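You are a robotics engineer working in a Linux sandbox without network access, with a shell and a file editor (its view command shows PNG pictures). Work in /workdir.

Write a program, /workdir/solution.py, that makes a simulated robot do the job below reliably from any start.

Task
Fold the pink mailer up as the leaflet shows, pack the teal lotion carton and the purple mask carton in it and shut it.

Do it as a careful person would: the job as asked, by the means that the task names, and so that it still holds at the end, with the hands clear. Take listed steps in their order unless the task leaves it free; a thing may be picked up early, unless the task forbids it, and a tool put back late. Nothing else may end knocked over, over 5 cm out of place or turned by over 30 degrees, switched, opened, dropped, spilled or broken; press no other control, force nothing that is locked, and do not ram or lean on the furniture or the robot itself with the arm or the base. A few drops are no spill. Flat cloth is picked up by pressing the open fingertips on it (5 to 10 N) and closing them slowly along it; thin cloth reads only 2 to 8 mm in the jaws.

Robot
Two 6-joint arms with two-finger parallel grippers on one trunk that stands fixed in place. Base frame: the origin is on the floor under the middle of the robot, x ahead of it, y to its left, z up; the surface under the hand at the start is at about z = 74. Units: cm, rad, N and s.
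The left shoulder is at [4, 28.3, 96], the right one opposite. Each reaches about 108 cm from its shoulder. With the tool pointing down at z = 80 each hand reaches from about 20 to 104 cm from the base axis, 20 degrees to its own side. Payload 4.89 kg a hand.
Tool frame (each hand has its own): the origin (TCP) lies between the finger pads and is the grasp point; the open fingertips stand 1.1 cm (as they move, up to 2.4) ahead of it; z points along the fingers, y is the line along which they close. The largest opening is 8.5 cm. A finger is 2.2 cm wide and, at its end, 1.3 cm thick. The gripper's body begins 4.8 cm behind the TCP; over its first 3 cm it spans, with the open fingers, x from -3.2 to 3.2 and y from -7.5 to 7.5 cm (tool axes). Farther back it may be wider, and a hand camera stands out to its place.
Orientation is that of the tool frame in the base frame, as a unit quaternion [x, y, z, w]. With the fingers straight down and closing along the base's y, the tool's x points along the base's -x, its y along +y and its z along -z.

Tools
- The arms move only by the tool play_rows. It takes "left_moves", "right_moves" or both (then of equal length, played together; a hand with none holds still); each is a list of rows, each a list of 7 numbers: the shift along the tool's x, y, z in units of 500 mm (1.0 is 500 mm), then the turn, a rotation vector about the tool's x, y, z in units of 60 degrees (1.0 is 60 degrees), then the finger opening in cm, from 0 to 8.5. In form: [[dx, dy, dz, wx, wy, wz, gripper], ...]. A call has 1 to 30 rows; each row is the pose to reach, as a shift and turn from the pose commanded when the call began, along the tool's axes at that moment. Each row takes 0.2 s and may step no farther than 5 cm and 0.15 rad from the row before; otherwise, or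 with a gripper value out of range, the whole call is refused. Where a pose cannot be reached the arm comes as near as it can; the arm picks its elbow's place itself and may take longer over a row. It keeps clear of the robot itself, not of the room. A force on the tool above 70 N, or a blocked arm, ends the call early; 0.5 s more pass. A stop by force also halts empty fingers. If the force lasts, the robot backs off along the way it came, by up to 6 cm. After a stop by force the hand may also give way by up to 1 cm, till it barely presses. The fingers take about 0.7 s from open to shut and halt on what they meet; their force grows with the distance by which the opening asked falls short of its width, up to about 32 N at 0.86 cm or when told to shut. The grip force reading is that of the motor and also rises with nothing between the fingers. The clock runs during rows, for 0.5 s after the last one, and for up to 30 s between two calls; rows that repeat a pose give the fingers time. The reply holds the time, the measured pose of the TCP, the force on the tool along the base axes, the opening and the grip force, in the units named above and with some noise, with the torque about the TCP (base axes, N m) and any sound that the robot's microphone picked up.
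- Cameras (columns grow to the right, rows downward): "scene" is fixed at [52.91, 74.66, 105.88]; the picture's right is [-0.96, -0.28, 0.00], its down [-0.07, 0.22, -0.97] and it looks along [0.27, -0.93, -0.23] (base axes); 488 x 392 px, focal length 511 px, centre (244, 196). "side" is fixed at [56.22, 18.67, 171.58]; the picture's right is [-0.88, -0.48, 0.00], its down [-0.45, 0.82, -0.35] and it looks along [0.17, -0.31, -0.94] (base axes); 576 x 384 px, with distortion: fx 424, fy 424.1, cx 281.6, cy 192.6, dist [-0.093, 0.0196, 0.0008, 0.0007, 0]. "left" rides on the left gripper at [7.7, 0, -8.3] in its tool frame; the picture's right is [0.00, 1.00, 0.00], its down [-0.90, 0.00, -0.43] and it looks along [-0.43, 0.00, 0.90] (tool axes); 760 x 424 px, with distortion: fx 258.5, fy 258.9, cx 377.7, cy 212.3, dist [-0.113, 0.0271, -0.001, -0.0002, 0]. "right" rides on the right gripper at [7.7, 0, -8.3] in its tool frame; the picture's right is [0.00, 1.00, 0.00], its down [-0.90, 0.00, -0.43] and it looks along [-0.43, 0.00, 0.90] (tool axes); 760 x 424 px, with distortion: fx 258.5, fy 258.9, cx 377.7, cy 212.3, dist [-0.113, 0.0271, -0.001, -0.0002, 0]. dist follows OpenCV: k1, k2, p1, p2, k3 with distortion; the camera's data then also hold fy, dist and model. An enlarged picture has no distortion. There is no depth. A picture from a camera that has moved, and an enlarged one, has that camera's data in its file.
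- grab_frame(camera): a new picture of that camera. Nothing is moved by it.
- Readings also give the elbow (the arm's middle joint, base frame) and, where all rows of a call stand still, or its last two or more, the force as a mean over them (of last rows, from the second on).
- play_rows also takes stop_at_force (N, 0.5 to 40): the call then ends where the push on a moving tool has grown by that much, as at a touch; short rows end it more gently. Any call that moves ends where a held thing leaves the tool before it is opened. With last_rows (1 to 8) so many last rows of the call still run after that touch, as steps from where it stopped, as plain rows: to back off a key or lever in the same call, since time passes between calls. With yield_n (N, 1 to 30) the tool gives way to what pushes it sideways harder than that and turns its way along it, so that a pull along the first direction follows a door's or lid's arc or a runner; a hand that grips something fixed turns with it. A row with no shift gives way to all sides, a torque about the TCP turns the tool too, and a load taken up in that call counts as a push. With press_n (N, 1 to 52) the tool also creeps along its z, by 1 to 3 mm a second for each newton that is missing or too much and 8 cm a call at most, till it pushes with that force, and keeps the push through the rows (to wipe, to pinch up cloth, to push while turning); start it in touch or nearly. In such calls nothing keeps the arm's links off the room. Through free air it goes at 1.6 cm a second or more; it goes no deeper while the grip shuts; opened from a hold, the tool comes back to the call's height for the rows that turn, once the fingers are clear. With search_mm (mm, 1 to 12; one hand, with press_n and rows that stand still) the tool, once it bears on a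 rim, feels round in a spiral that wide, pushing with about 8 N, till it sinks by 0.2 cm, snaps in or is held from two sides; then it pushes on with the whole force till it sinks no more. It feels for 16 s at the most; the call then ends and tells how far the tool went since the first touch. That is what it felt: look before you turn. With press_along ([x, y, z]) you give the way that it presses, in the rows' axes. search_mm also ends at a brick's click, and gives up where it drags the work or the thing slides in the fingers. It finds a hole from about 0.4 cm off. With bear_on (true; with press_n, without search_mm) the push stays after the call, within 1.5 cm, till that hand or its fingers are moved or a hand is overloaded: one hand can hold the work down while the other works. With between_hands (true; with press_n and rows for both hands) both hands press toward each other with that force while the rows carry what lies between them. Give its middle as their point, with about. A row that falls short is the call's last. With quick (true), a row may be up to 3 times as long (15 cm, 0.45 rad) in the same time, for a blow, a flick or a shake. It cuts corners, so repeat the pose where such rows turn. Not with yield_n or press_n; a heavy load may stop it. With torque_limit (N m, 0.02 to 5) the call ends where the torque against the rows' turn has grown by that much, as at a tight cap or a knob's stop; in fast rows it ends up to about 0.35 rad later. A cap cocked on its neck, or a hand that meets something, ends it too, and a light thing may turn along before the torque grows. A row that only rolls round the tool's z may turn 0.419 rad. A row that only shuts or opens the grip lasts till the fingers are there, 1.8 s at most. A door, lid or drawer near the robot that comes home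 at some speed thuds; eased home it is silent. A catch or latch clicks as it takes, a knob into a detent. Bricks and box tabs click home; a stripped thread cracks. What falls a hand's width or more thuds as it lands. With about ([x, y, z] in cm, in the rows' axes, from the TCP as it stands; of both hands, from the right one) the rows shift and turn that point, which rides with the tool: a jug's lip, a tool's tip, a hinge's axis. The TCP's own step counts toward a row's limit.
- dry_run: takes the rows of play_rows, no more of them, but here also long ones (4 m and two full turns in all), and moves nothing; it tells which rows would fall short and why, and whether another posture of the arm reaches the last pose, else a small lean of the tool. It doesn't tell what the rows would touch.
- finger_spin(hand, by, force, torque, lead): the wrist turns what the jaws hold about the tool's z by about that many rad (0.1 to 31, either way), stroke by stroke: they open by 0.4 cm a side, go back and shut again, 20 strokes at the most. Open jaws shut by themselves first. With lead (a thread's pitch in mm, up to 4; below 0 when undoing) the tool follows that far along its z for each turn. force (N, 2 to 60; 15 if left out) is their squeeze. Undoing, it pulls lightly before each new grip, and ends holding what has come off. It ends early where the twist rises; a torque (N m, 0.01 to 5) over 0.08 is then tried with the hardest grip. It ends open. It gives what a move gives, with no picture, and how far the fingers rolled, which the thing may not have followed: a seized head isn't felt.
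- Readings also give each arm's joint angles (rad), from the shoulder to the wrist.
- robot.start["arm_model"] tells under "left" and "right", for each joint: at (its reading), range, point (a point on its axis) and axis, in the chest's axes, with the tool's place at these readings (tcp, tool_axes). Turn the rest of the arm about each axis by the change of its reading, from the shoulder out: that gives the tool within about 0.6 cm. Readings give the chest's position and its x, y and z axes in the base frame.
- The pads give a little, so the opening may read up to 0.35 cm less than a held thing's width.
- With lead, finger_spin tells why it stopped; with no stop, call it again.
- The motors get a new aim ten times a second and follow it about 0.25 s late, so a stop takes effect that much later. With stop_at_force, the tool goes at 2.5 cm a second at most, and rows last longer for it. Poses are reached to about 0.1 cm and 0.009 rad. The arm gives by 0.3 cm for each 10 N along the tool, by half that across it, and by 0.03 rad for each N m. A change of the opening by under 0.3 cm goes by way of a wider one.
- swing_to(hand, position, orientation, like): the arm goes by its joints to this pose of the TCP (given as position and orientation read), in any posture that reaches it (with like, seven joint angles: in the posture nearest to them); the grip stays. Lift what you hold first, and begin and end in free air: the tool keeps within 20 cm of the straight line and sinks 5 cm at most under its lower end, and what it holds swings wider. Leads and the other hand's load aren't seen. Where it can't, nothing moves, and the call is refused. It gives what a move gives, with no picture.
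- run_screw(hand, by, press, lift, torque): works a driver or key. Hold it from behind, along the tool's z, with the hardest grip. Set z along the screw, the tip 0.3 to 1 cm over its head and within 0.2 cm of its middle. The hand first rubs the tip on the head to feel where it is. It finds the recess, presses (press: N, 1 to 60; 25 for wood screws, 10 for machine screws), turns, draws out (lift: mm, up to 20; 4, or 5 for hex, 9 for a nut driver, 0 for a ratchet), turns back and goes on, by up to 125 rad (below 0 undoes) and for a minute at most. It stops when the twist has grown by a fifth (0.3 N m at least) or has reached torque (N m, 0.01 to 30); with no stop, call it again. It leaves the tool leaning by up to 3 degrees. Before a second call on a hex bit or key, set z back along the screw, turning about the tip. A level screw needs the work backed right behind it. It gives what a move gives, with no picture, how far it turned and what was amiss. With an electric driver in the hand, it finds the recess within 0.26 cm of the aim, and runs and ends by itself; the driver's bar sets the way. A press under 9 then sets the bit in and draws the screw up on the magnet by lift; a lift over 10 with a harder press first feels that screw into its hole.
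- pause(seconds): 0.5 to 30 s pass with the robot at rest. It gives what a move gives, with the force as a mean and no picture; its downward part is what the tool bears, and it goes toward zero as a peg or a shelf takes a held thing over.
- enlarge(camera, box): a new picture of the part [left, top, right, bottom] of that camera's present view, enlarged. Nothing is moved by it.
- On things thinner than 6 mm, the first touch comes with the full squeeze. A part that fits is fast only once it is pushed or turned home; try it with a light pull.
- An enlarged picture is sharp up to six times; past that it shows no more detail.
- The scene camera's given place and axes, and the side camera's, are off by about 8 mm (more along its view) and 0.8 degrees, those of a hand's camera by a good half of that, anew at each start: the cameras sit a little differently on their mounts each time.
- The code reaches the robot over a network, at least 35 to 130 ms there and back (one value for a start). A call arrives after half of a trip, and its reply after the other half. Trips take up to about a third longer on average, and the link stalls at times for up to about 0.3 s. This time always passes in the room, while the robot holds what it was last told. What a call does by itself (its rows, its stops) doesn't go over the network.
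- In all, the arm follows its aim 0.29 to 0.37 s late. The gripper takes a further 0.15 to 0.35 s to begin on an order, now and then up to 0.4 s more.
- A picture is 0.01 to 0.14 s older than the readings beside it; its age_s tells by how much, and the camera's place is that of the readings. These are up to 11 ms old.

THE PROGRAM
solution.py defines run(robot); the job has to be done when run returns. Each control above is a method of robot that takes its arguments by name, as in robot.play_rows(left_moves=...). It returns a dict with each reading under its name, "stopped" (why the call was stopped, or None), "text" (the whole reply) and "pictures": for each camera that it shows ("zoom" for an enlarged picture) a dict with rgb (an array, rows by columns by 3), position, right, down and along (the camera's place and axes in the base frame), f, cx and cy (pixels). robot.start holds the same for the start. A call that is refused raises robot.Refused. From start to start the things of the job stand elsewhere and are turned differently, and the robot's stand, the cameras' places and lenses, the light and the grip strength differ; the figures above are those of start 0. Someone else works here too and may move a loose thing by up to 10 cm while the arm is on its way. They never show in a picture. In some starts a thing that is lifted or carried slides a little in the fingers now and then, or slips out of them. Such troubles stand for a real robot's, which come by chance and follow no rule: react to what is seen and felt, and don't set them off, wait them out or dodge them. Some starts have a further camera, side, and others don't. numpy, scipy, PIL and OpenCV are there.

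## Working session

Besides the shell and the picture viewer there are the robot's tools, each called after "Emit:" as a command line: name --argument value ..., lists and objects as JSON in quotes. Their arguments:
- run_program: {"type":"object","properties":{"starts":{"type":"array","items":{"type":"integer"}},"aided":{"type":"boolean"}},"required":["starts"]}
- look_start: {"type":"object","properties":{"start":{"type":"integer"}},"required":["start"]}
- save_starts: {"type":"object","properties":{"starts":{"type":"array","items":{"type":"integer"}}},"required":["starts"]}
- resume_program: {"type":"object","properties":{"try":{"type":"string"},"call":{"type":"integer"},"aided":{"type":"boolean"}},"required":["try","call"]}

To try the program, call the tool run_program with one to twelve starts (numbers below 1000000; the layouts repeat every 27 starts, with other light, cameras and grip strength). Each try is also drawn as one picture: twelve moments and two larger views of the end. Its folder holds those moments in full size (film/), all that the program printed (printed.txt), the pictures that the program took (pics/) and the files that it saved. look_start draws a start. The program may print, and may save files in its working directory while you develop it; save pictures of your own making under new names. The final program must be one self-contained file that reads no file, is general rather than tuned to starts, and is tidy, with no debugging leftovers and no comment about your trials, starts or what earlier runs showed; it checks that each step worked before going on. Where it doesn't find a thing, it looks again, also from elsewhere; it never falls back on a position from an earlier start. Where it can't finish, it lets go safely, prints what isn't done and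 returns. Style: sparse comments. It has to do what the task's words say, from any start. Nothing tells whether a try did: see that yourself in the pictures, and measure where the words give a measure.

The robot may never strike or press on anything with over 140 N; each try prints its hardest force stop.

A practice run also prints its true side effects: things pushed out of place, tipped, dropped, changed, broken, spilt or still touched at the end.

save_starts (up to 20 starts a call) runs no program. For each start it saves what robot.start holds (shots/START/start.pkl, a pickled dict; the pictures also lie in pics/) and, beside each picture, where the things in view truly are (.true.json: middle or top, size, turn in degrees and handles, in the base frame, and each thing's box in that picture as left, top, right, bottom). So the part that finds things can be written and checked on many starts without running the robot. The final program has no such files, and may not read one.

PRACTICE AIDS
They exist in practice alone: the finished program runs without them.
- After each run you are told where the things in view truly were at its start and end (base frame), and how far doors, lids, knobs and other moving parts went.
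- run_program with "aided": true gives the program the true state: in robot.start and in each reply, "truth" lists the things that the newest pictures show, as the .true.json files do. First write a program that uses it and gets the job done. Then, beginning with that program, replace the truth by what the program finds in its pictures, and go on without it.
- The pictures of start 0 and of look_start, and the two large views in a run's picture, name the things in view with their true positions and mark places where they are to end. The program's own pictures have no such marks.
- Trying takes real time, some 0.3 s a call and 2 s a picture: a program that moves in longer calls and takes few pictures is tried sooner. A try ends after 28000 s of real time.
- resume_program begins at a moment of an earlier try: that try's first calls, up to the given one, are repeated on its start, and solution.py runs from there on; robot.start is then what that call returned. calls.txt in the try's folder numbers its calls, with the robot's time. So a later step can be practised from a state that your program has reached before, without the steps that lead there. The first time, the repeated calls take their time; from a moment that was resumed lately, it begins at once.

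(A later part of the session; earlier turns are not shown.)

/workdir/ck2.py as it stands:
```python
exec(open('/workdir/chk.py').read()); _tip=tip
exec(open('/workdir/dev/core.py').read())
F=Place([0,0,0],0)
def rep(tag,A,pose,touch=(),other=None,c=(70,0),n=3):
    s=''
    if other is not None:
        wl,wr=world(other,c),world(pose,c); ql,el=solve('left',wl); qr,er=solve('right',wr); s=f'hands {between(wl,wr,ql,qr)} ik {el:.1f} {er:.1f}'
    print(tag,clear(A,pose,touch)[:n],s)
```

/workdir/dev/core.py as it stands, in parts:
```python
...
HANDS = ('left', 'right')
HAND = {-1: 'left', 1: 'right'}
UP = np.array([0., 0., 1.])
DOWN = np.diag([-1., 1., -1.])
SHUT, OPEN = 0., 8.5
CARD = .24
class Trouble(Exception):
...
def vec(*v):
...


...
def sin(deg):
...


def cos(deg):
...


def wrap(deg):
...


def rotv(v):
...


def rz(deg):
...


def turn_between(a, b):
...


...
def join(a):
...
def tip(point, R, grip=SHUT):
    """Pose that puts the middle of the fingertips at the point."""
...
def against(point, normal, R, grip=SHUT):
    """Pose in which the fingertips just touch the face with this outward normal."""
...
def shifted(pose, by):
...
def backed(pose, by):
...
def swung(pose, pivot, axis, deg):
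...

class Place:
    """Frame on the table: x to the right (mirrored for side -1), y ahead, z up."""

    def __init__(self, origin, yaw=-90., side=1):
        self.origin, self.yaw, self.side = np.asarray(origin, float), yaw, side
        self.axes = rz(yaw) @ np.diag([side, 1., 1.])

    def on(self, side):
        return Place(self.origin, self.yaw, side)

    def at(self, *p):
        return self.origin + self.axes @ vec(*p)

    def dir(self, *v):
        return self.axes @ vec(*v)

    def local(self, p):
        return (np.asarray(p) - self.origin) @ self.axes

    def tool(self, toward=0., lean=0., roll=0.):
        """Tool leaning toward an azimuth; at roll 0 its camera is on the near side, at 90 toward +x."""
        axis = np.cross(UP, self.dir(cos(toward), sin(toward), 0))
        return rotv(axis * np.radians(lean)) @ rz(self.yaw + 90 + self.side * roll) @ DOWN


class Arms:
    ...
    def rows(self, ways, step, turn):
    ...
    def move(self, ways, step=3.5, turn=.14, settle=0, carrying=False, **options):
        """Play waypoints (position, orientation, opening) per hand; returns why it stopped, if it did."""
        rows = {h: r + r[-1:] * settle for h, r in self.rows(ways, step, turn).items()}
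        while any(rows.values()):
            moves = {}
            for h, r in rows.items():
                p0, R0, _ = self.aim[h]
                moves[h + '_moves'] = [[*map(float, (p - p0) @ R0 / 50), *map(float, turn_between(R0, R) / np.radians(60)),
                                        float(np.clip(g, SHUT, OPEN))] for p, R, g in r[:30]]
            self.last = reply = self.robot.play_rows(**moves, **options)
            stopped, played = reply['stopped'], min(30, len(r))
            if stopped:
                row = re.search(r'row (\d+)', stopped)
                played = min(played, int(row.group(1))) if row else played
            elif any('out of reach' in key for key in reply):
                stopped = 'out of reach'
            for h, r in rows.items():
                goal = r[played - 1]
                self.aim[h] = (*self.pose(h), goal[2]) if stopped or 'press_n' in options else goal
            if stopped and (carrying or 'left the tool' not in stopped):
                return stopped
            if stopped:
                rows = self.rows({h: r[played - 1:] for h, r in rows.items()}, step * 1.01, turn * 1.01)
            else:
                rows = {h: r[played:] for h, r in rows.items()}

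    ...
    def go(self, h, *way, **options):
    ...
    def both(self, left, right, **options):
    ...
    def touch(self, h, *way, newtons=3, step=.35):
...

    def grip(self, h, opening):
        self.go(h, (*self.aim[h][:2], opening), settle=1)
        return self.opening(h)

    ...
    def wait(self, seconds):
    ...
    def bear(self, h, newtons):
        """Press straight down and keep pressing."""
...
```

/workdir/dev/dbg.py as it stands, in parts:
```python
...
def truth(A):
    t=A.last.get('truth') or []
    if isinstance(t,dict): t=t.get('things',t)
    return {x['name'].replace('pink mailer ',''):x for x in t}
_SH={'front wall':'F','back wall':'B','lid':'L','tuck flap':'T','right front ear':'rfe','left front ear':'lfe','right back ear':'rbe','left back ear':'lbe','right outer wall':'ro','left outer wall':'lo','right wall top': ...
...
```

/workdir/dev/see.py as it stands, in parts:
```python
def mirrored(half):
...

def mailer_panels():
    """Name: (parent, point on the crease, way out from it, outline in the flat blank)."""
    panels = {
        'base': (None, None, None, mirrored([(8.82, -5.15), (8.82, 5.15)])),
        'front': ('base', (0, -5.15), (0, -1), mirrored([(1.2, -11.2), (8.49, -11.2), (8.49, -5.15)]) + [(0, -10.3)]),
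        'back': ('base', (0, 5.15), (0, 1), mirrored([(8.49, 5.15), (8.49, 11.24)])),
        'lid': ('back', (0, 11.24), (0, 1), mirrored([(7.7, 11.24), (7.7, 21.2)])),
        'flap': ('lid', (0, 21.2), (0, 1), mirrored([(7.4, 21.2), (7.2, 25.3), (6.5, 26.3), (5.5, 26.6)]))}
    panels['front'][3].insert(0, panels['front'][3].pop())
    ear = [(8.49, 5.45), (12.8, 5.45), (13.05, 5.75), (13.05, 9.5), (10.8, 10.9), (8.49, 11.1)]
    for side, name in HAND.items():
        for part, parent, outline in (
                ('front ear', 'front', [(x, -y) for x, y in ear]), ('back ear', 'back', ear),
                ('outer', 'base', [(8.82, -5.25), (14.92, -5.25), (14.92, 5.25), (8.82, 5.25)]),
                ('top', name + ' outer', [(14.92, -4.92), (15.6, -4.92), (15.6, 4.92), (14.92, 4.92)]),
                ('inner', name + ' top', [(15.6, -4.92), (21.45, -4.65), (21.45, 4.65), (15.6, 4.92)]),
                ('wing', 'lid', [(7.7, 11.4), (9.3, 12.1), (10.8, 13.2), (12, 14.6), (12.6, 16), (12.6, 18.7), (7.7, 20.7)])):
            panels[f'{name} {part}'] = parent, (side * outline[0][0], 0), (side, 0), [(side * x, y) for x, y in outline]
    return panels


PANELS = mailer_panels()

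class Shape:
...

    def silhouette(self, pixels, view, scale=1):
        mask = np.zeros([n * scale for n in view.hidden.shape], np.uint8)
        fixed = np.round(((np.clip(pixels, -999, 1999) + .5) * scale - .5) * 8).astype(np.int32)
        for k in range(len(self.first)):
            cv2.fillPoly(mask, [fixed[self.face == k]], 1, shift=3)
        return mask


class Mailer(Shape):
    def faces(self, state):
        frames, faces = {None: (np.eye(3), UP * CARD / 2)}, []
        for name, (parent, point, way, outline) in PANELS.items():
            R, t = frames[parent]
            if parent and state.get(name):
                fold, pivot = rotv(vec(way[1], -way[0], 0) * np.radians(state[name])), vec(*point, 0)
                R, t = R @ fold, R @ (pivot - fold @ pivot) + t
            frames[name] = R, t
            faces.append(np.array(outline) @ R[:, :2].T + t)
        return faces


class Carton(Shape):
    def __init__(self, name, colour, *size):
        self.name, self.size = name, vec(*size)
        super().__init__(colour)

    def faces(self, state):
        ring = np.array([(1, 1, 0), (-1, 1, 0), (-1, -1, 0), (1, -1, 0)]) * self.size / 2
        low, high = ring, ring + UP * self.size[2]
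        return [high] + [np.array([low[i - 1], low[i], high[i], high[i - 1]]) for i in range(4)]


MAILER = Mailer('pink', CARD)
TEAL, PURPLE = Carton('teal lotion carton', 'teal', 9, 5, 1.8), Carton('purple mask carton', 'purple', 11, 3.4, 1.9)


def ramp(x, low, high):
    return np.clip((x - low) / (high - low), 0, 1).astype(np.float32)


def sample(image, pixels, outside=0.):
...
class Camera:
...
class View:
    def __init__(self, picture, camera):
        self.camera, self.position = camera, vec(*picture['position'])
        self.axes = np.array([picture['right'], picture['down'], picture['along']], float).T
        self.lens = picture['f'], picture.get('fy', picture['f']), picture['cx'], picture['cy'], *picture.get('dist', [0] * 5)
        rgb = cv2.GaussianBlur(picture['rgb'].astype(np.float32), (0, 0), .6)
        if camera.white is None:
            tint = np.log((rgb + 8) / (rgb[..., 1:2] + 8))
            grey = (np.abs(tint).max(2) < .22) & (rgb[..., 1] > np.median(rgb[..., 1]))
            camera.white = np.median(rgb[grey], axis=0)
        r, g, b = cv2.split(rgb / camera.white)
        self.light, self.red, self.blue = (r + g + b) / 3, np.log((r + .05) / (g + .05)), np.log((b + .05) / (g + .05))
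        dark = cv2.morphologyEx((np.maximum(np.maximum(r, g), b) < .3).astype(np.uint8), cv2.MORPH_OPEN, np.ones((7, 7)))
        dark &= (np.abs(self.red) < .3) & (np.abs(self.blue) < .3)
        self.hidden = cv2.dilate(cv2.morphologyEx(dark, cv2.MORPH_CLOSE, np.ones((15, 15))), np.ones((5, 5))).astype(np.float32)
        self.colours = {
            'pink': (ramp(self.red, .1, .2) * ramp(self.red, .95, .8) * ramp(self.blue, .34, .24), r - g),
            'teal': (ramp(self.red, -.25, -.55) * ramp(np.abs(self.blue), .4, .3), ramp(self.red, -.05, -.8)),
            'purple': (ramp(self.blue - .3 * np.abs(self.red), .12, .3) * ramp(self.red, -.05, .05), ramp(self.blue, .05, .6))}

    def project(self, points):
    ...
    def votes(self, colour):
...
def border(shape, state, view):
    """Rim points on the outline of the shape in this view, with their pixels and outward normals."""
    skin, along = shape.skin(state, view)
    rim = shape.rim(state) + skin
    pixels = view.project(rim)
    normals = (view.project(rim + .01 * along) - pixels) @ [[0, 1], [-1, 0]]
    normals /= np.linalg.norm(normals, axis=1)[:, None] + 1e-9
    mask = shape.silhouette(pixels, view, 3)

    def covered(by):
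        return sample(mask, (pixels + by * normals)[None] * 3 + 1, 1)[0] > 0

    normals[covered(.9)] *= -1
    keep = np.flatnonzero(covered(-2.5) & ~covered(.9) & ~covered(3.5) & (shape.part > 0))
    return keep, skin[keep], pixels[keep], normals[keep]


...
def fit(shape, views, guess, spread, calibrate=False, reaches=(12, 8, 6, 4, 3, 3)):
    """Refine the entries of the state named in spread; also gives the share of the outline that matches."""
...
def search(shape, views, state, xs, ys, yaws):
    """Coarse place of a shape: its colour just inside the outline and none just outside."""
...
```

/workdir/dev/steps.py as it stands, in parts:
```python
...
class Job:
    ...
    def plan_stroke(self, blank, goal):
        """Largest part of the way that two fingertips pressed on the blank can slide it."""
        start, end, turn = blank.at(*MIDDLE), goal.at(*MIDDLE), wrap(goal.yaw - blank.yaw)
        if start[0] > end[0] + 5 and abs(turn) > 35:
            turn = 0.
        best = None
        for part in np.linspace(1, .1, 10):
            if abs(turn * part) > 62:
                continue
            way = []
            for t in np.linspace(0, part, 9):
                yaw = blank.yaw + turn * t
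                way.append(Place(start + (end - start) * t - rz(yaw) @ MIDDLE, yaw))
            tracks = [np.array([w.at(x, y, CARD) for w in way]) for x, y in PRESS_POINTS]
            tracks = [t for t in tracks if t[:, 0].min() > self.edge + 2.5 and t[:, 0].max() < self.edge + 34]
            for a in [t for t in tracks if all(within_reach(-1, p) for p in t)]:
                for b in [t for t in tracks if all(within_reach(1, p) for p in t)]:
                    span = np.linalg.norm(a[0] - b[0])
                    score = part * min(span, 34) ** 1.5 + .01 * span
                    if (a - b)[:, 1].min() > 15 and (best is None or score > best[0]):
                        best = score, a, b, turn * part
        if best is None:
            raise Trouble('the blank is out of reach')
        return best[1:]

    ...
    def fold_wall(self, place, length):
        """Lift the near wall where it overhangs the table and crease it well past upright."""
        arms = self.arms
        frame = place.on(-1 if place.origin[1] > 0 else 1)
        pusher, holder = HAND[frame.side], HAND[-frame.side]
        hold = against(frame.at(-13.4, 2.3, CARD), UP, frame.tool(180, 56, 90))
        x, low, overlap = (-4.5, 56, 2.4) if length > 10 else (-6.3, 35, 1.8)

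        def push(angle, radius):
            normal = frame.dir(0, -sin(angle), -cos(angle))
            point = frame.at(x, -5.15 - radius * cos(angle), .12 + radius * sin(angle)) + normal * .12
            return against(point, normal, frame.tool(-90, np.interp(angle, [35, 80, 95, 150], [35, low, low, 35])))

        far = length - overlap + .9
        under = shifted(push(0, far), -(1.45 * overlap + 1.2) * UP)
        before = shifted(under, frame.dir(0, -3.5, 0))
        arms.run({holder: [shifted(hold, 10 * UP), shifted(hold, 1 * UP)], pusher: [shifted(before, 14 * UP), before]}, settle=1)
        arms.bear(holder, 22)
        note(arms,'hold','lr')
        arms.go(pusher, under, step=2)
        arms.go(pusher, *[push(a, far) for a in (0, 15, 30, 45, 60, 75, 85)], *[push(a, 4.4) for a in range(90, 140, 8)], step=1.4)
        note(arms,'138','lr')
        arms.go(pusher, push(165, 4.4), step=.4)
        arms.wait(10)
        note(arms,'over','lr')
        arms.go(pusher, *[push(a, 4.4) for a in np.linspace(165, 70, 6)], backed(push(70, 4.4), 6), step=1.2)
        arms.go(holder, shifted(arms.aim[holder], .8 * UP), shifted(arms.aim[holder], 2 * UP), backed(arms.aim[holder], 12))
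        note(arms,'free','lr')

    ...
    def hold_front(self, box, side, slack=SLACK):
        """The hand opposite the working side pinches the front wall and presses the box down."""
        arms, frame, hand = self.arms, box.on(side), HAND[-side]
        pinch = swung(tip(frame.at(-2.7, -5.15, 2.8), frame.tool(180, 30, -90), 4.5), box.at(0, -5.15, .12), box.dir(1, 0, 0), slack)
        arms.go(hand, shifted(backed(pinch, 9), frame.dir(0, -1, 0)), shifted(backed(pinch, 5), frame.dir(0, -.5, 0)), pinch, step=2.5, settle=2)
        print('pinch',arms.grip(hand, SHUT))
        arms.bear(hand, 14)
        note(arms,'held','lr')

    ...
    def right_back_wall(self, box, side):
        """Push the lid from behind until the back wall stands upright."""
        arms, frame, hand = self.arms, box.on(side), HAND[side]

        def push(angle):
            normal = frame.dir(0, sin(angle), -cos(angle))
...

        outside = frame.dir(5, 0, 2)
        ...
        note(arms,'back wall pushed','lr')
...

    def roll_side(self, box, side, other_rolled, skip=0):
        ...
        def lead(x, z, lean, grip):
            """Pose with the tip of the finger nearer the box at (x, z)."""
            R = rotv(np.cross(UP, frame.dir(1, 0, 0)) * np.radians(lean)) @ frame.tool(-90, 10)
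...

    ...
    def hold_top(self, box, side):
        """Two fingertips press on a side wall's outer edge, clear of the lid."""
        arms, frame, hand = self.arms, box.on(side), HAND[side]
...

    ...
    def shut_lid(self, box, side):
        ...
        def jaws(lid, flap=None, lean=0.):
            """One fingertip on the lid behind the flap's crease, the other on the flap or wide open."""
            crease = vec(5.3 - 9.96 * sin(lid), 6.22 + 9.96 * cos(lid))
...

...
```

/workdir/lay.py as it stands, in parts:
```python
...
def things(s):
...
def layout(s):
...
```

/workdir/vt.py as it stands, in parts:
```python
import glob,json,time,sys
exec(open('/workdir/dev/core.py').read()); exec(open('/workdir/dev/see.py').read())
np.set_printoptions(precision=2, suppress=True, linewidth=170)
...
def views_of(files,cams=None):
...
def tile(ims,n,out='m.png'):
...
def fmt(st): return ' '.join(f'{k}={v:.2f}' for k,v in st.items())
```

View /workdir/m.png

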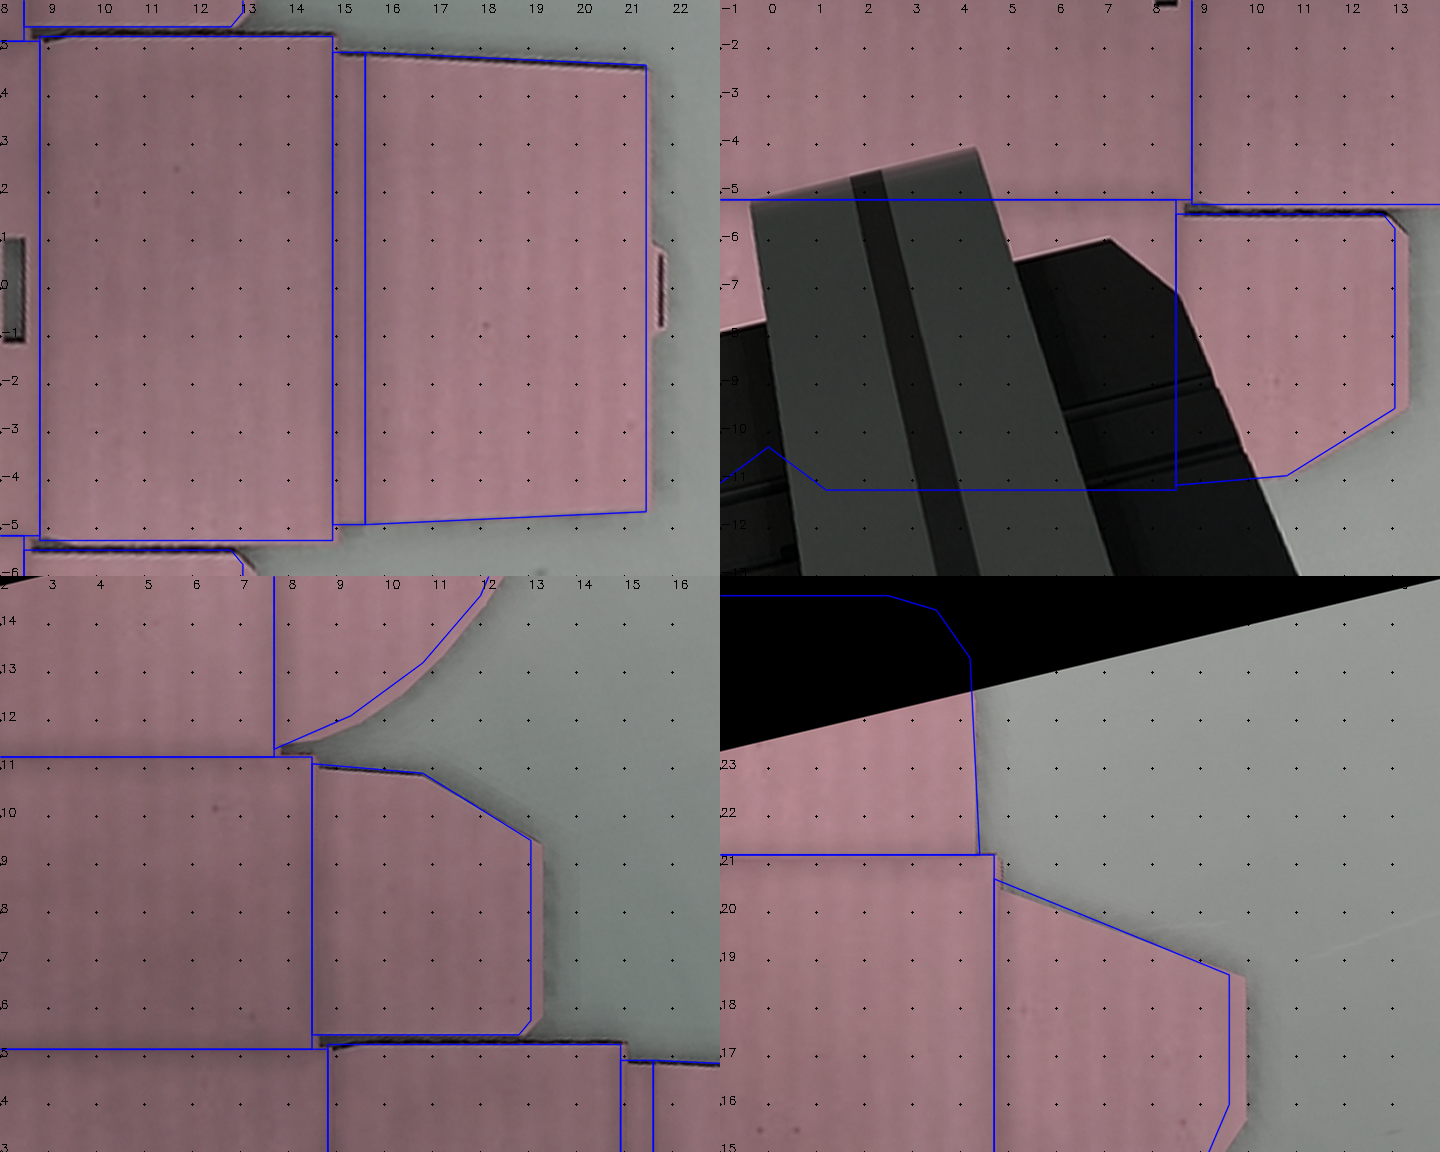

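```bash
cd /workdir; python3 - <<'E'
import re
s=open('dev/see.py').read()
a=s.index("def mailer_panels"); b=s.index("PANELS = ")
s=s[:a]+'''def mailer_panels():
    """Name: (parent, point on the crease, way out from it, outline in the flat blank)."""
    panels = {
        'base': (None, None, None, mirrored([(8.82, -5.15), (8.82, 5.15)])),
        'front': ('base', (0, -5.15), (0, -1), mirrored([(8.6, -5.15), (8.6, -11.27), (1.2, -11.27), (.4, -10.4)])),
        'back': ('base', (0, 5.15), (0, 1), mirrored([(8.6, 5.15), (8.6, 11.3)])),
        'lid': ('back', (0, 11.24), (0, 1), mirrored([(7.8, 11.24), (7.8, 21.25)])),
        'flap': ('lid', (0, 21.2), (0, 1), mirrored([(7.35, 21.2), (7.3, 24.9), (7., 25.7), (6.4, 26.25), (5.5, 26.5)]))}
    ear = [(8.49, 5.5), (12.9, 5.5), (13.3, 5.9), (13.3, 9.5), (10.8, 10.9), (8.49, 11.1)]
    wing = [(7.7, 11.45), (9.1, 11.75), (10.4, 12.6), (11.7, 13.95), (12.95, 15.7), (12.95, 18.65), (7.7, 20.55)]
    for side, name in HAND.items():
        for part, parent, outline in (
                ('front ear', 'front', [(x, -y) for x, y in ear]), ('back ear', 'back', ear), ('wing', 'lid', wing),
                ('outer', 'base', [(8.82, -5.27), (15, -5.27), (15, 5.27), (8.82, 5.27)]),
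                ('top', name + ' outer', [(14.92, -4.92), (15.6, -4.92), (15.6, 4.92), (14.92, 4.92)]),
                ('inner', name + ' top', [(15.6, -4.92), (21.57, -4.62), (21.57, 4.62), (15.6, 4.92)])):
            panels[f'{name} {part}'] = parent, (side * outline[0][0], 0), (side, 0), [(side * x, y) for x, y in outline]
    return panels


'''+s[b:]
open('dev/see.py','w').write(s)
exec(open('vt.py').read())
fs=sorted(glob.glob('runs/032_start5/pics/*.png')); 
n=[f for f in fs if 'right' in f or 'left' in f]; z=[f for f in fs if 'zoom' in f]
V,cams=views_of(n)
st,q=fit(MAILER,V,dict(x=76.1,y=-19.8,z=74,yaw=76),dict(x=.03,y=.03,yaw=.5),True); print(fmt(st),q,cams['right'].mount)
Z,_=views_of(z,cams); B=Place([st['x'],st['y'],74],st['yaw'])
def ortho(v,x0,x1,y0,y1,k):
    X,Y=np.meshgrid(np.arange(x0,x1,1/k),np.arange(y1,y0,-1/k)); P=B.origin+np.stack([X,Y,0*X+.24],-1)@B.axes.T
    im=cv2.remap(v.rgb,v.project(P).astype(np.float32),None,cv2.INTER_CUBIC)
    for _,_,_,o in PANELS.values(): cv2.polylines(im,[np.round((np.array(o)-[x0,y1])*[k,-k]*8).astype(np.int32)],True,(0,0,255),1,cv2.LINE_AA,3)
    for x in range(x0,x1):
        for y in range(y0,y1): cv2.circle(im,((x-x0)*k,(y1-y)*k),1,(0,0,0),-1)
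        cv2.putText(im,str(x),((x-x0)*k,12),0,.4,(0,0,0))
    for y in range(y0,y1): cv2.putText(im,str(y),(0,(y1-y)*k),0,.4,(0,0,0))
    return im
tile([ortho(Z[1],-23,-8,-6,6,40),ortho(Z[6],-8,7,-13,-1,40),ortho(Z[7],-14,1,10,22,40),ortho(Z[5],-6,9,16,28,40)],2)
for s in (2,13,17,23):
    V,cams=views_of(sorted(glob.glob(f'runs/031_start{s}/pics/*.png'))[-6:]); m=things(s)['pink mailer']
    st,q=fit(MAILER,V,dict(x=m['centre'][0],y=m['centre'][1],z=74,yaw=m['yaw']),dict(x=9,y=9,yaw=20,z=1),True); print('  cal',fmt(st),round(q,2),*[np.r_[c.mount[:3],np.degrees(c.mount[3:])] for c in cams.values()],m['centre'])
E
```

```text
x=76.10 y=-19.80 z=74.00 yaw=76.31 0.9896551724137931 [ 0.09  0.28 -0.85 -0.01 -0.    0.  ]
  cal x=88.35 y=-7.63 z=73.87 yaw=72.26 0.99 [ 0.16  0.07 -0.01 -0.36 -0.22 -0.23] [-0.02  0.19 -0.17  0.49  0.47 -0.57] [88.3, -7.7, 74.1]
  cal x=77.60 y=-0.04 z=73.99 yaw=-126.87 0.9 [0.09 0.14 0.41 0.19 0.05 0.12] [-0.36 -0.49  0.35 -0.41  0.48 -0.18] [77.7, 0.1, 74.2]
  cal x=78.98 y=14.37 z=73.78 yaw=-81.30 0.81 [-0.25 -0.12 -0.02  0.12 -0.18  0.2 ] [-0.02  0.02 -0.23  0.61  0.17 -0.26] [79.0, 14.4, 74.3]
  cal x=80.96 y=20.68 z=73.57 yaw=-138.16 0.93 [-0.17 -0.03 -0.16  0.43  0.27 -0.33] [ 0.26 -0.11  1.02  0.83 -0.66 -0.01] [80.5, 20.6, 74.3]
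```

View /workdir/m.png

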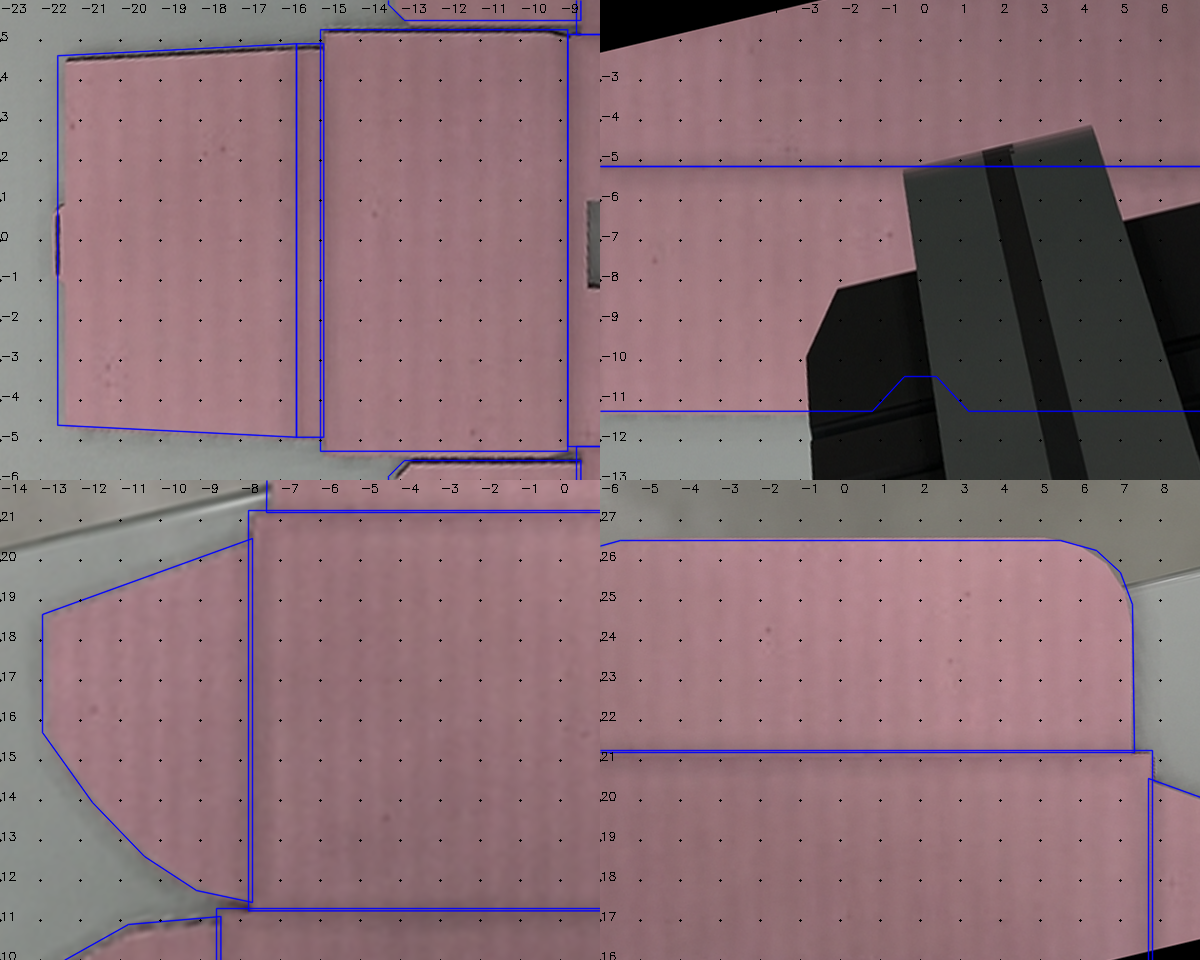

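```bash
cd /workdir; python3 - <<'E'
s=open('dev/see.py').read()
s=s.replace("(21.57, -4.62), (21.57, 4.62)","(21.47, -4.62), (21.47, 4.62)")
s=s.replace('''    def silhouette(self, pixels, view, scale=1):
        mask = np.zeros([n * scale for n in view.hidden.shape], np.uint8)''','''    def silhouette(self, pixels, size, scale=1):
        mask = np.zeros([n * scale for n in size], np.uint8)''')
s=s.replace("shape.silhouette(pixels, view, 3)","shape.silhouette(pixels, view.hidden.shape, 3)")
s=s.replace("ramp(self.red, -.05, -.8))","(g - r) / (self.light + .6))").replace("ramp(self.blue, .05, .6))","(b - g) / (self.light + .6))")
s+='''

def agreement(shape, views, state):
    """Area in square cm by which the shape's colour outweighs other colours within its outline."""
    rim, total = shape.rim(state), 0.
    for view in views:
        mask = shape.silhouette(view.project(rim), view.hidden.shape)
        total += view.votes(shape.colour)[mask > 0].sum() * (np.linalg.norm(rim.mean(0) - view.position) / view.lens[0]) ** 2
    return total


def table_edge(views, top):
    """The table's near edge: a step in colour that runs across the robot's front in every view."""
    xs = np.arange(40, 85, .1)
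    grid = np.stack(np.meshgrid(xs, np.arange(-45, 45, .5), top), -1)[:, :, 0]
    score = np.zeros(len(xs) - 8)
    for view in views:
        pixels = view.project(grid)
        masked = sample(np.maximum(view.hidden, view.colours['pink'][0]), pixels, 1) > .3
        planes = np.stack([sample(p, pixels) for p in (np.log(view.light + .05), 2 * view.red, 2 * view.blue)], -1)
        steps = np.ma.array(np.linalg.norm(planes[:, 8:] - planes[:, :-8], axis=2), mask=masked[:, 8:] | masked[:, :-8])
        score += np.log(np.where(steps.count(0) > 50, np.ma.median(steps, 0).filled(0), 0) + .03)
    score = np.maximum(score - np.median(score), 0)
    near = np.abs(xs[4:-4] - xs[4:-4][score.argmax()]) < .9
    weights = np.maximum(score - .6 * score.max(), 0) * near
    return float(xs[4:-4] @ weights / weights.sum()) if score.max() > .5 * len(views) else None


class Plan:
    """Map of the table in half-centimetre cells."""
    grid = np.stack(np.meshgrid(np.arange(40, 115, .5), np.arange(-75, 75, .5)), -1)
    x, y = grid[..., 0], grid[..., 1]

    @classmethod
    def cells(cls, points):
        return (points[..., :2] - cls.grid[0, 0]) * 2

    @classmethod
    def cover(cls, shape, state):
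        return shape.silhouette(cls.cells(shape.rim(state)), cls.x.shape) > 0

    @staticmethod
    def distance(mask):
        return cv2.distanceTransform((~mask).astype(np.uint8), cv2.DIST_L2, 5) / 2

    @classmethod
    def clutter(cls, views, top, known):
        """Cells that no view shows as bare table, apart from the known things."""
        bare = cls.distance(known) < 2
        for view in views:
            plain = (np.abs(view.red) < .16) & (np.abs(view.blue) < .16) & (view.light > .5)
            bare |= sample(plain.astype(np.float32), view.project(np.dstack([cls.grid, 0 * cls.x + top]))) > .5
        return cv2.morphologyEx((~bare).astype(np.uint8), cv2.MORPH_OPEN, np.ones((3, 3))) > 0
'''
open('dev/see.py','w').write(s)
exec(open('vt.py').read())
ims=[]
for s in (2,13,17,23):
    V,cams=views_of(sorted(glob.glob(f'runs/031_start{s}/pics/*.png'))[-6:]); T=things(s); m=T['pink mailer']; t=time.time()
    st=search(MAILER,V,dict(x=78,y=0,z=74,yaw=0),np.arange(56,100,2.5),np.arange(-35,36,2.5),np.arange(-180,180,10.))
    st,q=fit(MAILER,V,st,dict(x=9,y=9,yaw=20),True); print(s,fmt(st),round(q,2),m['centre'],m['yaw'],'edge',table_edge(V,74),layout(s),time.time()-t)
    known=Plan.cover(MAILER,st)
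    for C in (TEAL,PURPLE):
        c=search(C,V,dict(x=78,y=0,z=74,yaw=0),np.arange(54,108,1.5),np.arange(-55,56,1.5),np.arange(0,180,20.))
        c,q=fit(C,V,c,dict(x=9,y=9,yaw=20),reaches=(7,5,4,3,3)); print('  ',C.name,fmt(c),round(q,2),T[C.name]['centre'],T[C.name]['yaw'],time.time()-t); known|=Plan.cover(C,c)
    cl=Plan.clutter(V,74,known); im=np.dstack([cl*255,known*255,(np.abs(Plan.x-layout(s)[0])<.3)*255]).astype(np.uint8).transpose(1,0,2)[::-1,::-1]
    ims.append(cv2.resize(im,None,fx=2,fy=2))
tile(ims,2)
E
```

```text
2 x=88.33 y=-7.63 z=74.00 yaw=72.26 0.99 [88.3, -7.7, 74.1] 72.0 edge 63.181656304167646 (63, 0) 2.7935893535614014
   teal lotion carton x=94.90 y=20.28 z=74.00 yaw=106.66 0.86 [95.0, 20.2, 74.9] 107.0 5.02714204788208
   purple mask carton x=71.62 y=-34.03 z=74.00 yaw=89.68 0.62 [71.5, -33.9, 74.9] 90.0 7.346258640289307
13 x=77.58 y=-0.04 z=74.00 yaw=-126.85 0.89 [77.7, 0.1, 74.2] -127.0 edge 53.03241136076339 (53, 10) 2.8893589973449707
   teal lotion carton x=69.34 y=29.07 z=74.00 yaw=116.81 0.77 [69.3, 29.1, 74.9] -63.0 5.062581539154053
   purple mask carton x=77.20 y=-27.66 z=74.00 yaw=150.23 0.95 [77.3, -27.7, 74.9] -30.0 7.05193018913269
17 x=78.97 y=14.37 z=74.00 yaw=-81.28 0.81 [79.0, 14.4, 74.3] -81.0 edge 58.109129813502435 (58, 15) 2.9529740810394287
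   teal lotion carton x=70.14 y=39.92 z=74.00 yaw=86.30 0.79 [70.0, 39.8, 74.9] -93.0 5.094887971878052
   purple mask carton x=67.28 y=-12.87 z=74.00 yaw=132.85 0.75 [67.3, -12.7, 74.9] -46.0 7.5253684520721436
23 x=80.93 y=20.65 z=74.00 yaw=-138.18 0.92 [80.5, 20.6, 74.3] -137.0 edge 53.289182328311355 (53, 10) 2.8458518981933594
   teal lotion carton x=70.47 y=45.94 z=74.00 yaw=67.71 0.67 [70.3, 46.1, 74.9] 68.0 5.172104835510254
   purple mask carton x=67.88 y=-4.39 z=74.00 yaw=51.66 0.8 [67.7, -4.5, 74.9] -128.0 7.557314395904541
```

View /workdir/m.png

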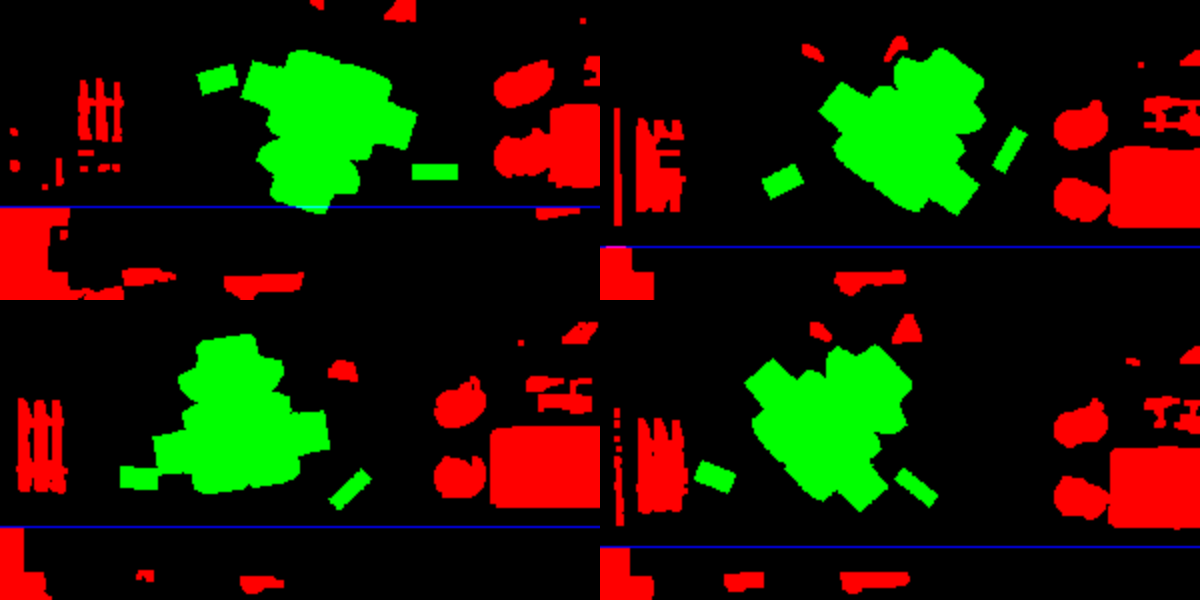

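```bash
cd /workdir; cat > t4.py <<'E'
exec(open('ck2.py').read())
A=dict(front=88,back=90,fear=90,bear=90,out=90,top=83,inR=97,inL=97)
for ln in (6,10,14):
    for g in (5,6.2): 
        p=tip(F.at(0,.35,.24+.35+1.1*sin(ln)),F.tool(-90,ln,0),5); rep(f'teal {ln} {g}',A,(p[0],p[1],g),n=4)
for ln,y,z in ((14,-1.0,4),(17,-.6,4),(17,-.9,4),(17,-.6,3.5),(20,-.4,4),(20,-.4,4.4),(12,-1.3,3.6),(12,-1.5,4)):
    p=tip(F.at(0,y,z),F.tool(-90,ln,90),3.4); rep(f'purple {ln} {y} {z}',A,(p[0],p[1],4.3),n=4)
E
python3 t4.py
```

```text
teal 6 5 [(0.4, 'box-lid'), (0.4, 'pad-base'), (0.5, 'coup-inL'), (0.5, 'coup-inR')] 
teal 6 6.2 [(0.4, 'box-lid'), (0.5, 'coup-inL'), (0.5, 'coup-inR'), (0.5, 'coup-topL')] 
teal 10 5 [(0.4, 'pad-base'), (0.5, 'coup-inL'), (0.5, 'coup-inR'), (0.5, 'coup-topL')] 
teal 10 6.2 [(0.5, 'coup-inL'), (0.5, 'coup-inR'), (0.5, 'coup-topL'), (0.5, 'coup-topR')] 
teal 14 5 [(0.4, 'pad-base'), (0.5, 'coup-inL'), (0.5, 'coup-inR'), (0.5, 'coup-topL')] 
teal 14 6.2 [(0.5, 'coup-inL'), (0.5, 'coup-inR'), (0.5, 'coup-topL'), (0.5, 'coup-topR')] 
purple 14 -1.0 4 [(0.1, 'fing-front'), (0.2, 'coup-lid'), (1.3, 'coup-tuck'), (2.9, 'fing-back')] 
purple 17 -0.6 4 [(0.2, 'coup-lid'), (0.3, 'fing-front'), (1.4, 'coup-tuck'), (2.5, 'fing-back')] 
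purple 17 -0.9 4 [(0.1, 'fing-front'), (0.4, 'coup-lid'), (1.7, 'coup-tuck'), (2.8, 'fing-back')] 
purple 17 -0.6 3.5 [(0.1, 'coup-lid'), (0.2, 'fing-front'), (1.6, 'coup-tuck'), (2.5, 'fing-back')] 
purple 20 -0.4 4 [(0.3, 'coup-lid'), (0.4, 'fing-front'), (1.8, 'coup-tuck'), (2.4, 'fing-back')] 
purple 20 -0.4 4.4 [(0.4, 'coup-lid'), (0.5, 'fing-front'), (1.6, 'coup-tuck'), (2.4, 'fing-back')] 
purple 12 -1.3 3.6 [(-0.1, 'fing-front'), (0.3, 'coup-lid'), (1.3, 'coup-tuck'), (2.9, 'pad-base')] 
purple 12 -1.5 4 [(-0.2, 'fing-front'), (0.4, 'coup-lid'), (1.4, 'coup-tuck'), (3.3, 'fing-back')] 
```

```bash
cd /workdir; cp dev/steps.py dev/steps_old.py; python3 - <<'E'
s=open('dev/see.py').read()
a=s.index("class Mailer(Shape):"); b=s.index("class Carton(Shape):")
s=s[:a]+'''class Mailer(Shape):
    def frames(self, state):
        frames = {}
        for name, (parent, point, way, _) in PANELS.items():
            R, t = frames[parent] if parent else (np.eye(3), UP * CARD / 2)
            if state.get(name):
                fold, pivot = rotv(vec(way[1], -way[0], 0) * np.radians(state[name])), vec(*point, 0)
                R, t = R @ fold, R @ (pivot - fold @ pivot) + t
            frames[name] = R, t
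        return frames

    def faces(self, state):
        return [np.array(PANELS[name][3]) @ R[:, :2].T + t for name, (R, t) in self.frames(state).items()]

    def point(self, state, panel, x, y):
        """Where a point of the flat blank has gone."""
        R, t = self.frames(state)[panel]
        return place_of(state).at(*(R @ vec(x, y, 0) + t))


'''+s[b:]
s=s.replace('''def ramp(''','''def place_of(state):
    return Place([state['x'], state['y'], state['z']], state['yaw'])


def state_of(place):
    return dict(zip('xyz', map(float, place.origin)), yaw=place.yaw)


def ramp(''')
s=s.replace('''    def __init__(self, name, colour, *size):
        self.name, self.size = name, vec(*size)''','''    def __init__(self, name, colour, lean, *size):
        self.name, self.lean, self.size, self.width = name, lean, vec(*size), size[1]''')
s=s.replace("TEAL, PURPLE = Carton('teal lotion carton', 'teal', 9, 5, 1.8), Carton('purple mask carton', 'purple', 11, 3.4, 1.9)","TEAL = Carton('teal lotion carton', 'teal', 10, 9, 5, 1.8)\nPURPLE = Carton('purple mask carton', 'purple', 0, 11, 3.4, 1.9)")
open('dev/see.py','w').write(s)
s=open('dev/core.py').read()
s=s.replace('''    def grip(self, h, opening):''','''    def ease(self, h, *way, newtons=5):
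        """Move slowly through what should be free air."""
        if self.touch(h, *way, newtons=newtons, step=1):
            raise Trouble(f'the {h} hand met something unexpected')

    def reaches(self, h, *way):
        (p0, R0, _), rows = self.aim[h], self.rows({h: way}, 60, .8)[h]
        try:
            return 'every row is in reach' in self.robot.dry_run(**{h + '_moves': [as_row(self.aim[h], r) for r in rows]})['text']
        except self.robot.Refused:
            return False

    def grip(self, h, opening):''').replace("(p0, R0, _), rows = self.aim[h], self.rows({h: way}, 60, .8)[h]","rows = self.rows({h: way}, 60, .8)[h]")
a=s.index("            moves = {}\n"); b=s.index("            self.last = reply")
s=s[:a]+"            moves = {h + '_moves': [as_row(self.aim[h], pose) for pose in r[:30]] for h, r in rows.items()}\n"+s[b:]
s=s.replace('''class Place:''','''def as_row(start, pose):
    shift, turn = (pose[0] - start[0]) @ start[1] / 50, turn_between(start[1], pose[1]) / np.radians(60)
    return [float(v) for v in (*shift, *turn, np.clip(pose[2], SHUT, OPEN))]


class Place:''')
open('dev/core.py','w').write(s)
E
cat > dev/job.py <<'E'


SURVEY = [((22, 62, 37), (-90, 10, 0)), ((22, 76, 34), (0, 0, 90)), ((22, 76, 34), (0, 0, -90))]
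SECOND_SURVEY = [((36, 60, 40), (-90, 15, 0)), ((13, 64, 41), (-90, 15, 0)), ((34, 72, 37), (0, 0, 90))]
PRESS_POINTS = [(18.5, 0), (-18.5, 0), (12, 0), (-12, 0), (0, -8.5), (6, -8.5), (-6, -8.5), (0, 23.5),
                (5, 18.5), (-5, 18.5), (0, 13), (6, 8), (-6, 8), (6, 0), (-6, 0)]
MIDDLE = (0, 4.5, 0)
FREE = {'x': 9, 'y': 9, 'yaw': 20}
ROLLED = {'outer': 90, 'top': 84, 'inner': 96, 'front ear': 90, 'back ear': 90}


def within_reach(side, p):
    return np.hypot(p[0] - 4, p[1] + 28.3 * side) < 91


def on_side(side, angles):
    return {f'{HAND[side]} {part}': angle for part, angle in angles.items()}


def looseness(state):
    """How far each entry of the mailer's state may be from what is expected."""
    spread = dict(FREE)
    for wall in ('front', 'back'):
        if state.get(wall):
            spread[wall] = 8
            spread.update({f'{h} {wall} ear': 12 for h in HANDS if not state.get(h + ' outer')})
    if state.get('back'):
        spread.update({part: 12 if abs(state.get(part, 0)) > 20 else 2 for part in ('lid', 'flap', 'left wing', 'right wing')})
    spread.update({h + ' outer': 4 for h in HANDS if state.get(h + ' outer')})
    return spread


def near(a, b, distance, angle):
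    return np.linalg.norm((a.origin - b.origin)[:2]) < distance and abs(wrap(a.yaw - b.yaw)) < angle


class Job:
    def __init__(self, robot):
        self.robot, self.arms = robot, Arms(robot)
        self.cameras = {h: Camera() for h in HANDS}
        self.top, self.spot, self.mailer, self.cartons = 74., None, None, {}

    # Looking

    def look(self, *hands):
        return [View(self.robot.grab_frame(camera=h)['pictures'][h], self.cameras[h]) for h in hands or HANDS]

    def tour(self, stops):
        views, floor = [], Place([0, 0, self.top])
        for point, lean in stops:
            self.arms.both(*([tip(floor.on(side).at(*point), floor.on(side).tool(*lean))] for side in HAND), step=4.5, settle=2)
            views += self.look()
        return views

    def survey(self):
        """Find the blank, calibrate both hand cameras on its outline, then find the rest."""
        anywhere = {'x': 78, 'y': 0, 'z': self.top, 'yaw': 0}
        for stops in (SURVEY, SECOND_SURVEY, SURVEY):
            views = self.tour(stops)
            for camera in self.cameras.values():
                camera.mount = np.zeros(6)
            guess = search(MAILER, views, anywhere, np.arange(52, 102, 2.5), np.arange(-40, 41, 2.5), np.arange(0, 360, 10))
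            self.mailer, quality = fit(MAILER, views, guess, FREE, calibrate=True)
            self.edge = table_edge(views, self.top)
            if quality > .65 and self.edge:
                break
        else:
            raise Trouble('the flat mailer or the table edge is not found')
        known = Plan.cover(MAILER, self.mailer)
        for carton in (TEAL, PURPLE):
            self.cartons[carton] = anywhere
            self.find_carton(carton, views)
            known |= Plan.cover(carton, self.cartons[carton])
        self.clutter = Plan.clutter(views, self.top, known) & (Plan.x > self.edge + 1)
        blocked = Plan.y[self.clutter & (Plan.x < self.edge + 28) & (Plan.distance(known) > 4)]
        right, left = blocked[blocked < -15].max(initial=-75), blocked[blocked > 15].min(initial=75)
        centre = np.clip(0, right + 38, left - 38) if left - right > 76 else (left + right) / 2
        self.spot = Place([self.edge + 7.6, centre, self.top], -90)
        self.reversed = Place([max(self.edge + 12.5, 69), centre, self.top], 90)

    def see_carton(self, carton, views, radius):
        state = self.cartons[carton]
        for wide in (False, True):
            if wide:
                xs, ys = (np.arange(max(state[k] - radius, a), min(state[k] + radius, b), 1.5) for k, a, b in (('x', 50, 112), ('y', -62, 62)))
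                state = search(carton, views, state, xs, ys, np.arange(0, 180, 15))
            found, quality = fit(carton, views, state, FREE, reaches=(9, 6, 4, 3, 3))
            if quality > .45 and agreement(carton, views, found) > 12:
                self.cartons[carton] = found
                return True
        return False

    def find_carton(self, carton, views):
        if not (self.see_carton(carton, views, 70) or any(self.see_carton(carton, self.tour(s), 70) for s in (SECOND_SURVEY, SURVEY))):
            raise Trouble(f'the {carton.name} is not found')

    def see_mailer(self, views, options=({},), radius=14):
        """Fit each set of crease angles and keep the one that the pictures bear out, the first if in doubt."""
        for wide in (False, True):
            fits = []
            for option in options:
                guess = {**self.mailer, **option}
                if wide:
                    steps = np.arange(-radius, radius + 1, 2.)
                    guess = search(MAILER, views, guess, guess['x'] + steps, guess['y'] + steps, guess['yaw'] + np.arange(-48, 49, 6))
                state, quality = fit(MAILER, views, guess, looseness(guess))
                fits.append((agreement(MAILER, views, state) + 4 * (not fits), quality, state))
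            _, quality, state = max(fits, key=lambda f: f[0])
            if quality > .55:
                self.mailer = state
                return True
        return False

    def locate(self, *options):
        """Stand by and find the mailer; from elsewhere if that fails."""
        self.stand_by()
        self.views = self.look()
        if not self.see_mailer(self.views, options or ({},)):
            self.views = self.tour(SECOND_SURVEY)
            self.stand_by()
            if not self.see_mailer(self.views, options or ({},), 24):
                raise Trouble('the mailer is not found in the shape expected')
        return place_of(self.mailer)

    def confirm(self, *hands):
        """The mailer's place once it is held; it must not have been moved since the last look."""
        before = place_of(self.mailer)
        if not self.see_mailer(self.look(*hands)):
            return before
        if not near(before, place_of(self.mailer), 1.6, 6):
            raise Trouble('the mailer has moved')
        return place_of(self.mailer)

    # Common moves

    def stand_by(self):
        frames = [self.spot.on(side) for side in HAND]
        self.arms.both(*([tip(f.at(25, -8, 22), f.tool(-20, 25))] for f in frames), settle=2)

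    def retreat(self):
        """Let go and back both hands out along their fingers, then up."""
        arms = self.arms
        for hand in sorted(HANDS, key=lambda h: -arms.aim[h][0][2]):
            p, R = arms.pose(hand)
            arms.aim[hand] = p, R, arms.aim[hand][2]
            if .1 < arms.opening(hand) < 6:
                arms.move({hand: [(p, R, max(arms.opening(hand) + 1, 2.5))]}, settle=2)
            out = backed(arms.aim[hand], 7)
            arms.move({hand: [out, shifted(out, UP * np.clip(self.top + 26 - out[0][2], 0, 16))]}, step=2)

    def persist(self, what, step, done, tries=3):
        for _ in range(tries):
            try:
                step()
            except Trouble as trouble:
                print(f'{what}: {trouble}')
                self.retreat()
            if done():
                return
        raise Trouble(f'could not {what}')

    # Cartons

    def grasps(self, carton, state, leans):
        for lean in leans:
            for yaw in sorted((wrap(state['yaw']), wrap(state['yaw'] + 180)), key=abs):
                for side in sorted(HAND, key=lambda s: s * state['y']):
                    if abs(yaw) < 125:
                        yield HAND[side], yaw, lean

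    def grasp_pose(self, carton, state, yaw, lean):
        frame = place_of({**state, 'yaw': yaw - 90})
        return tip(frame.at(0, -max(lean - 15, 0) / 8, .35 + 1.1 * sin(lean)), frame.tool(-90, lean), carton.width)

    def choose_grasp(self, carton, state, leans):
        for hand, yaw, lean in self.grasps(carton, state, leans):
            pose = self.grasp_pose(carton, state, yaw, lean)
            if self.arms.reaches(hand, shifted(pose, 9 * UP), pose):
                return hand, yaw, lean

    def pick(self, carton, leans):
        """Take the carton across its width; gives the hand and the tool's lean."""
        arms, wide = self.arms, min(carton.width + 3, OPEN)
        state = self.cartons[carton]
        grasp = self.choose_grasp(carton, state, leans)
        if not grasp:
            raise Trouble(f'the {carton.name} is out of reach')
        hand, yaw, lean = grasp
        pose = (*self.grasp_pose(carton, state, yaw, lean)[:2], wide)
        arms.go(hand, shifted(pose, UP * 20 - 5 * vec(1, 0, 0)), shifted(pose, 9 * UP), settle=2)
        self.see_carton(carton, self.look(hand), 14)
        now = self.cartons[carton]
        yaw += (now['yaw'] - yaw + 90) % 180 - 90
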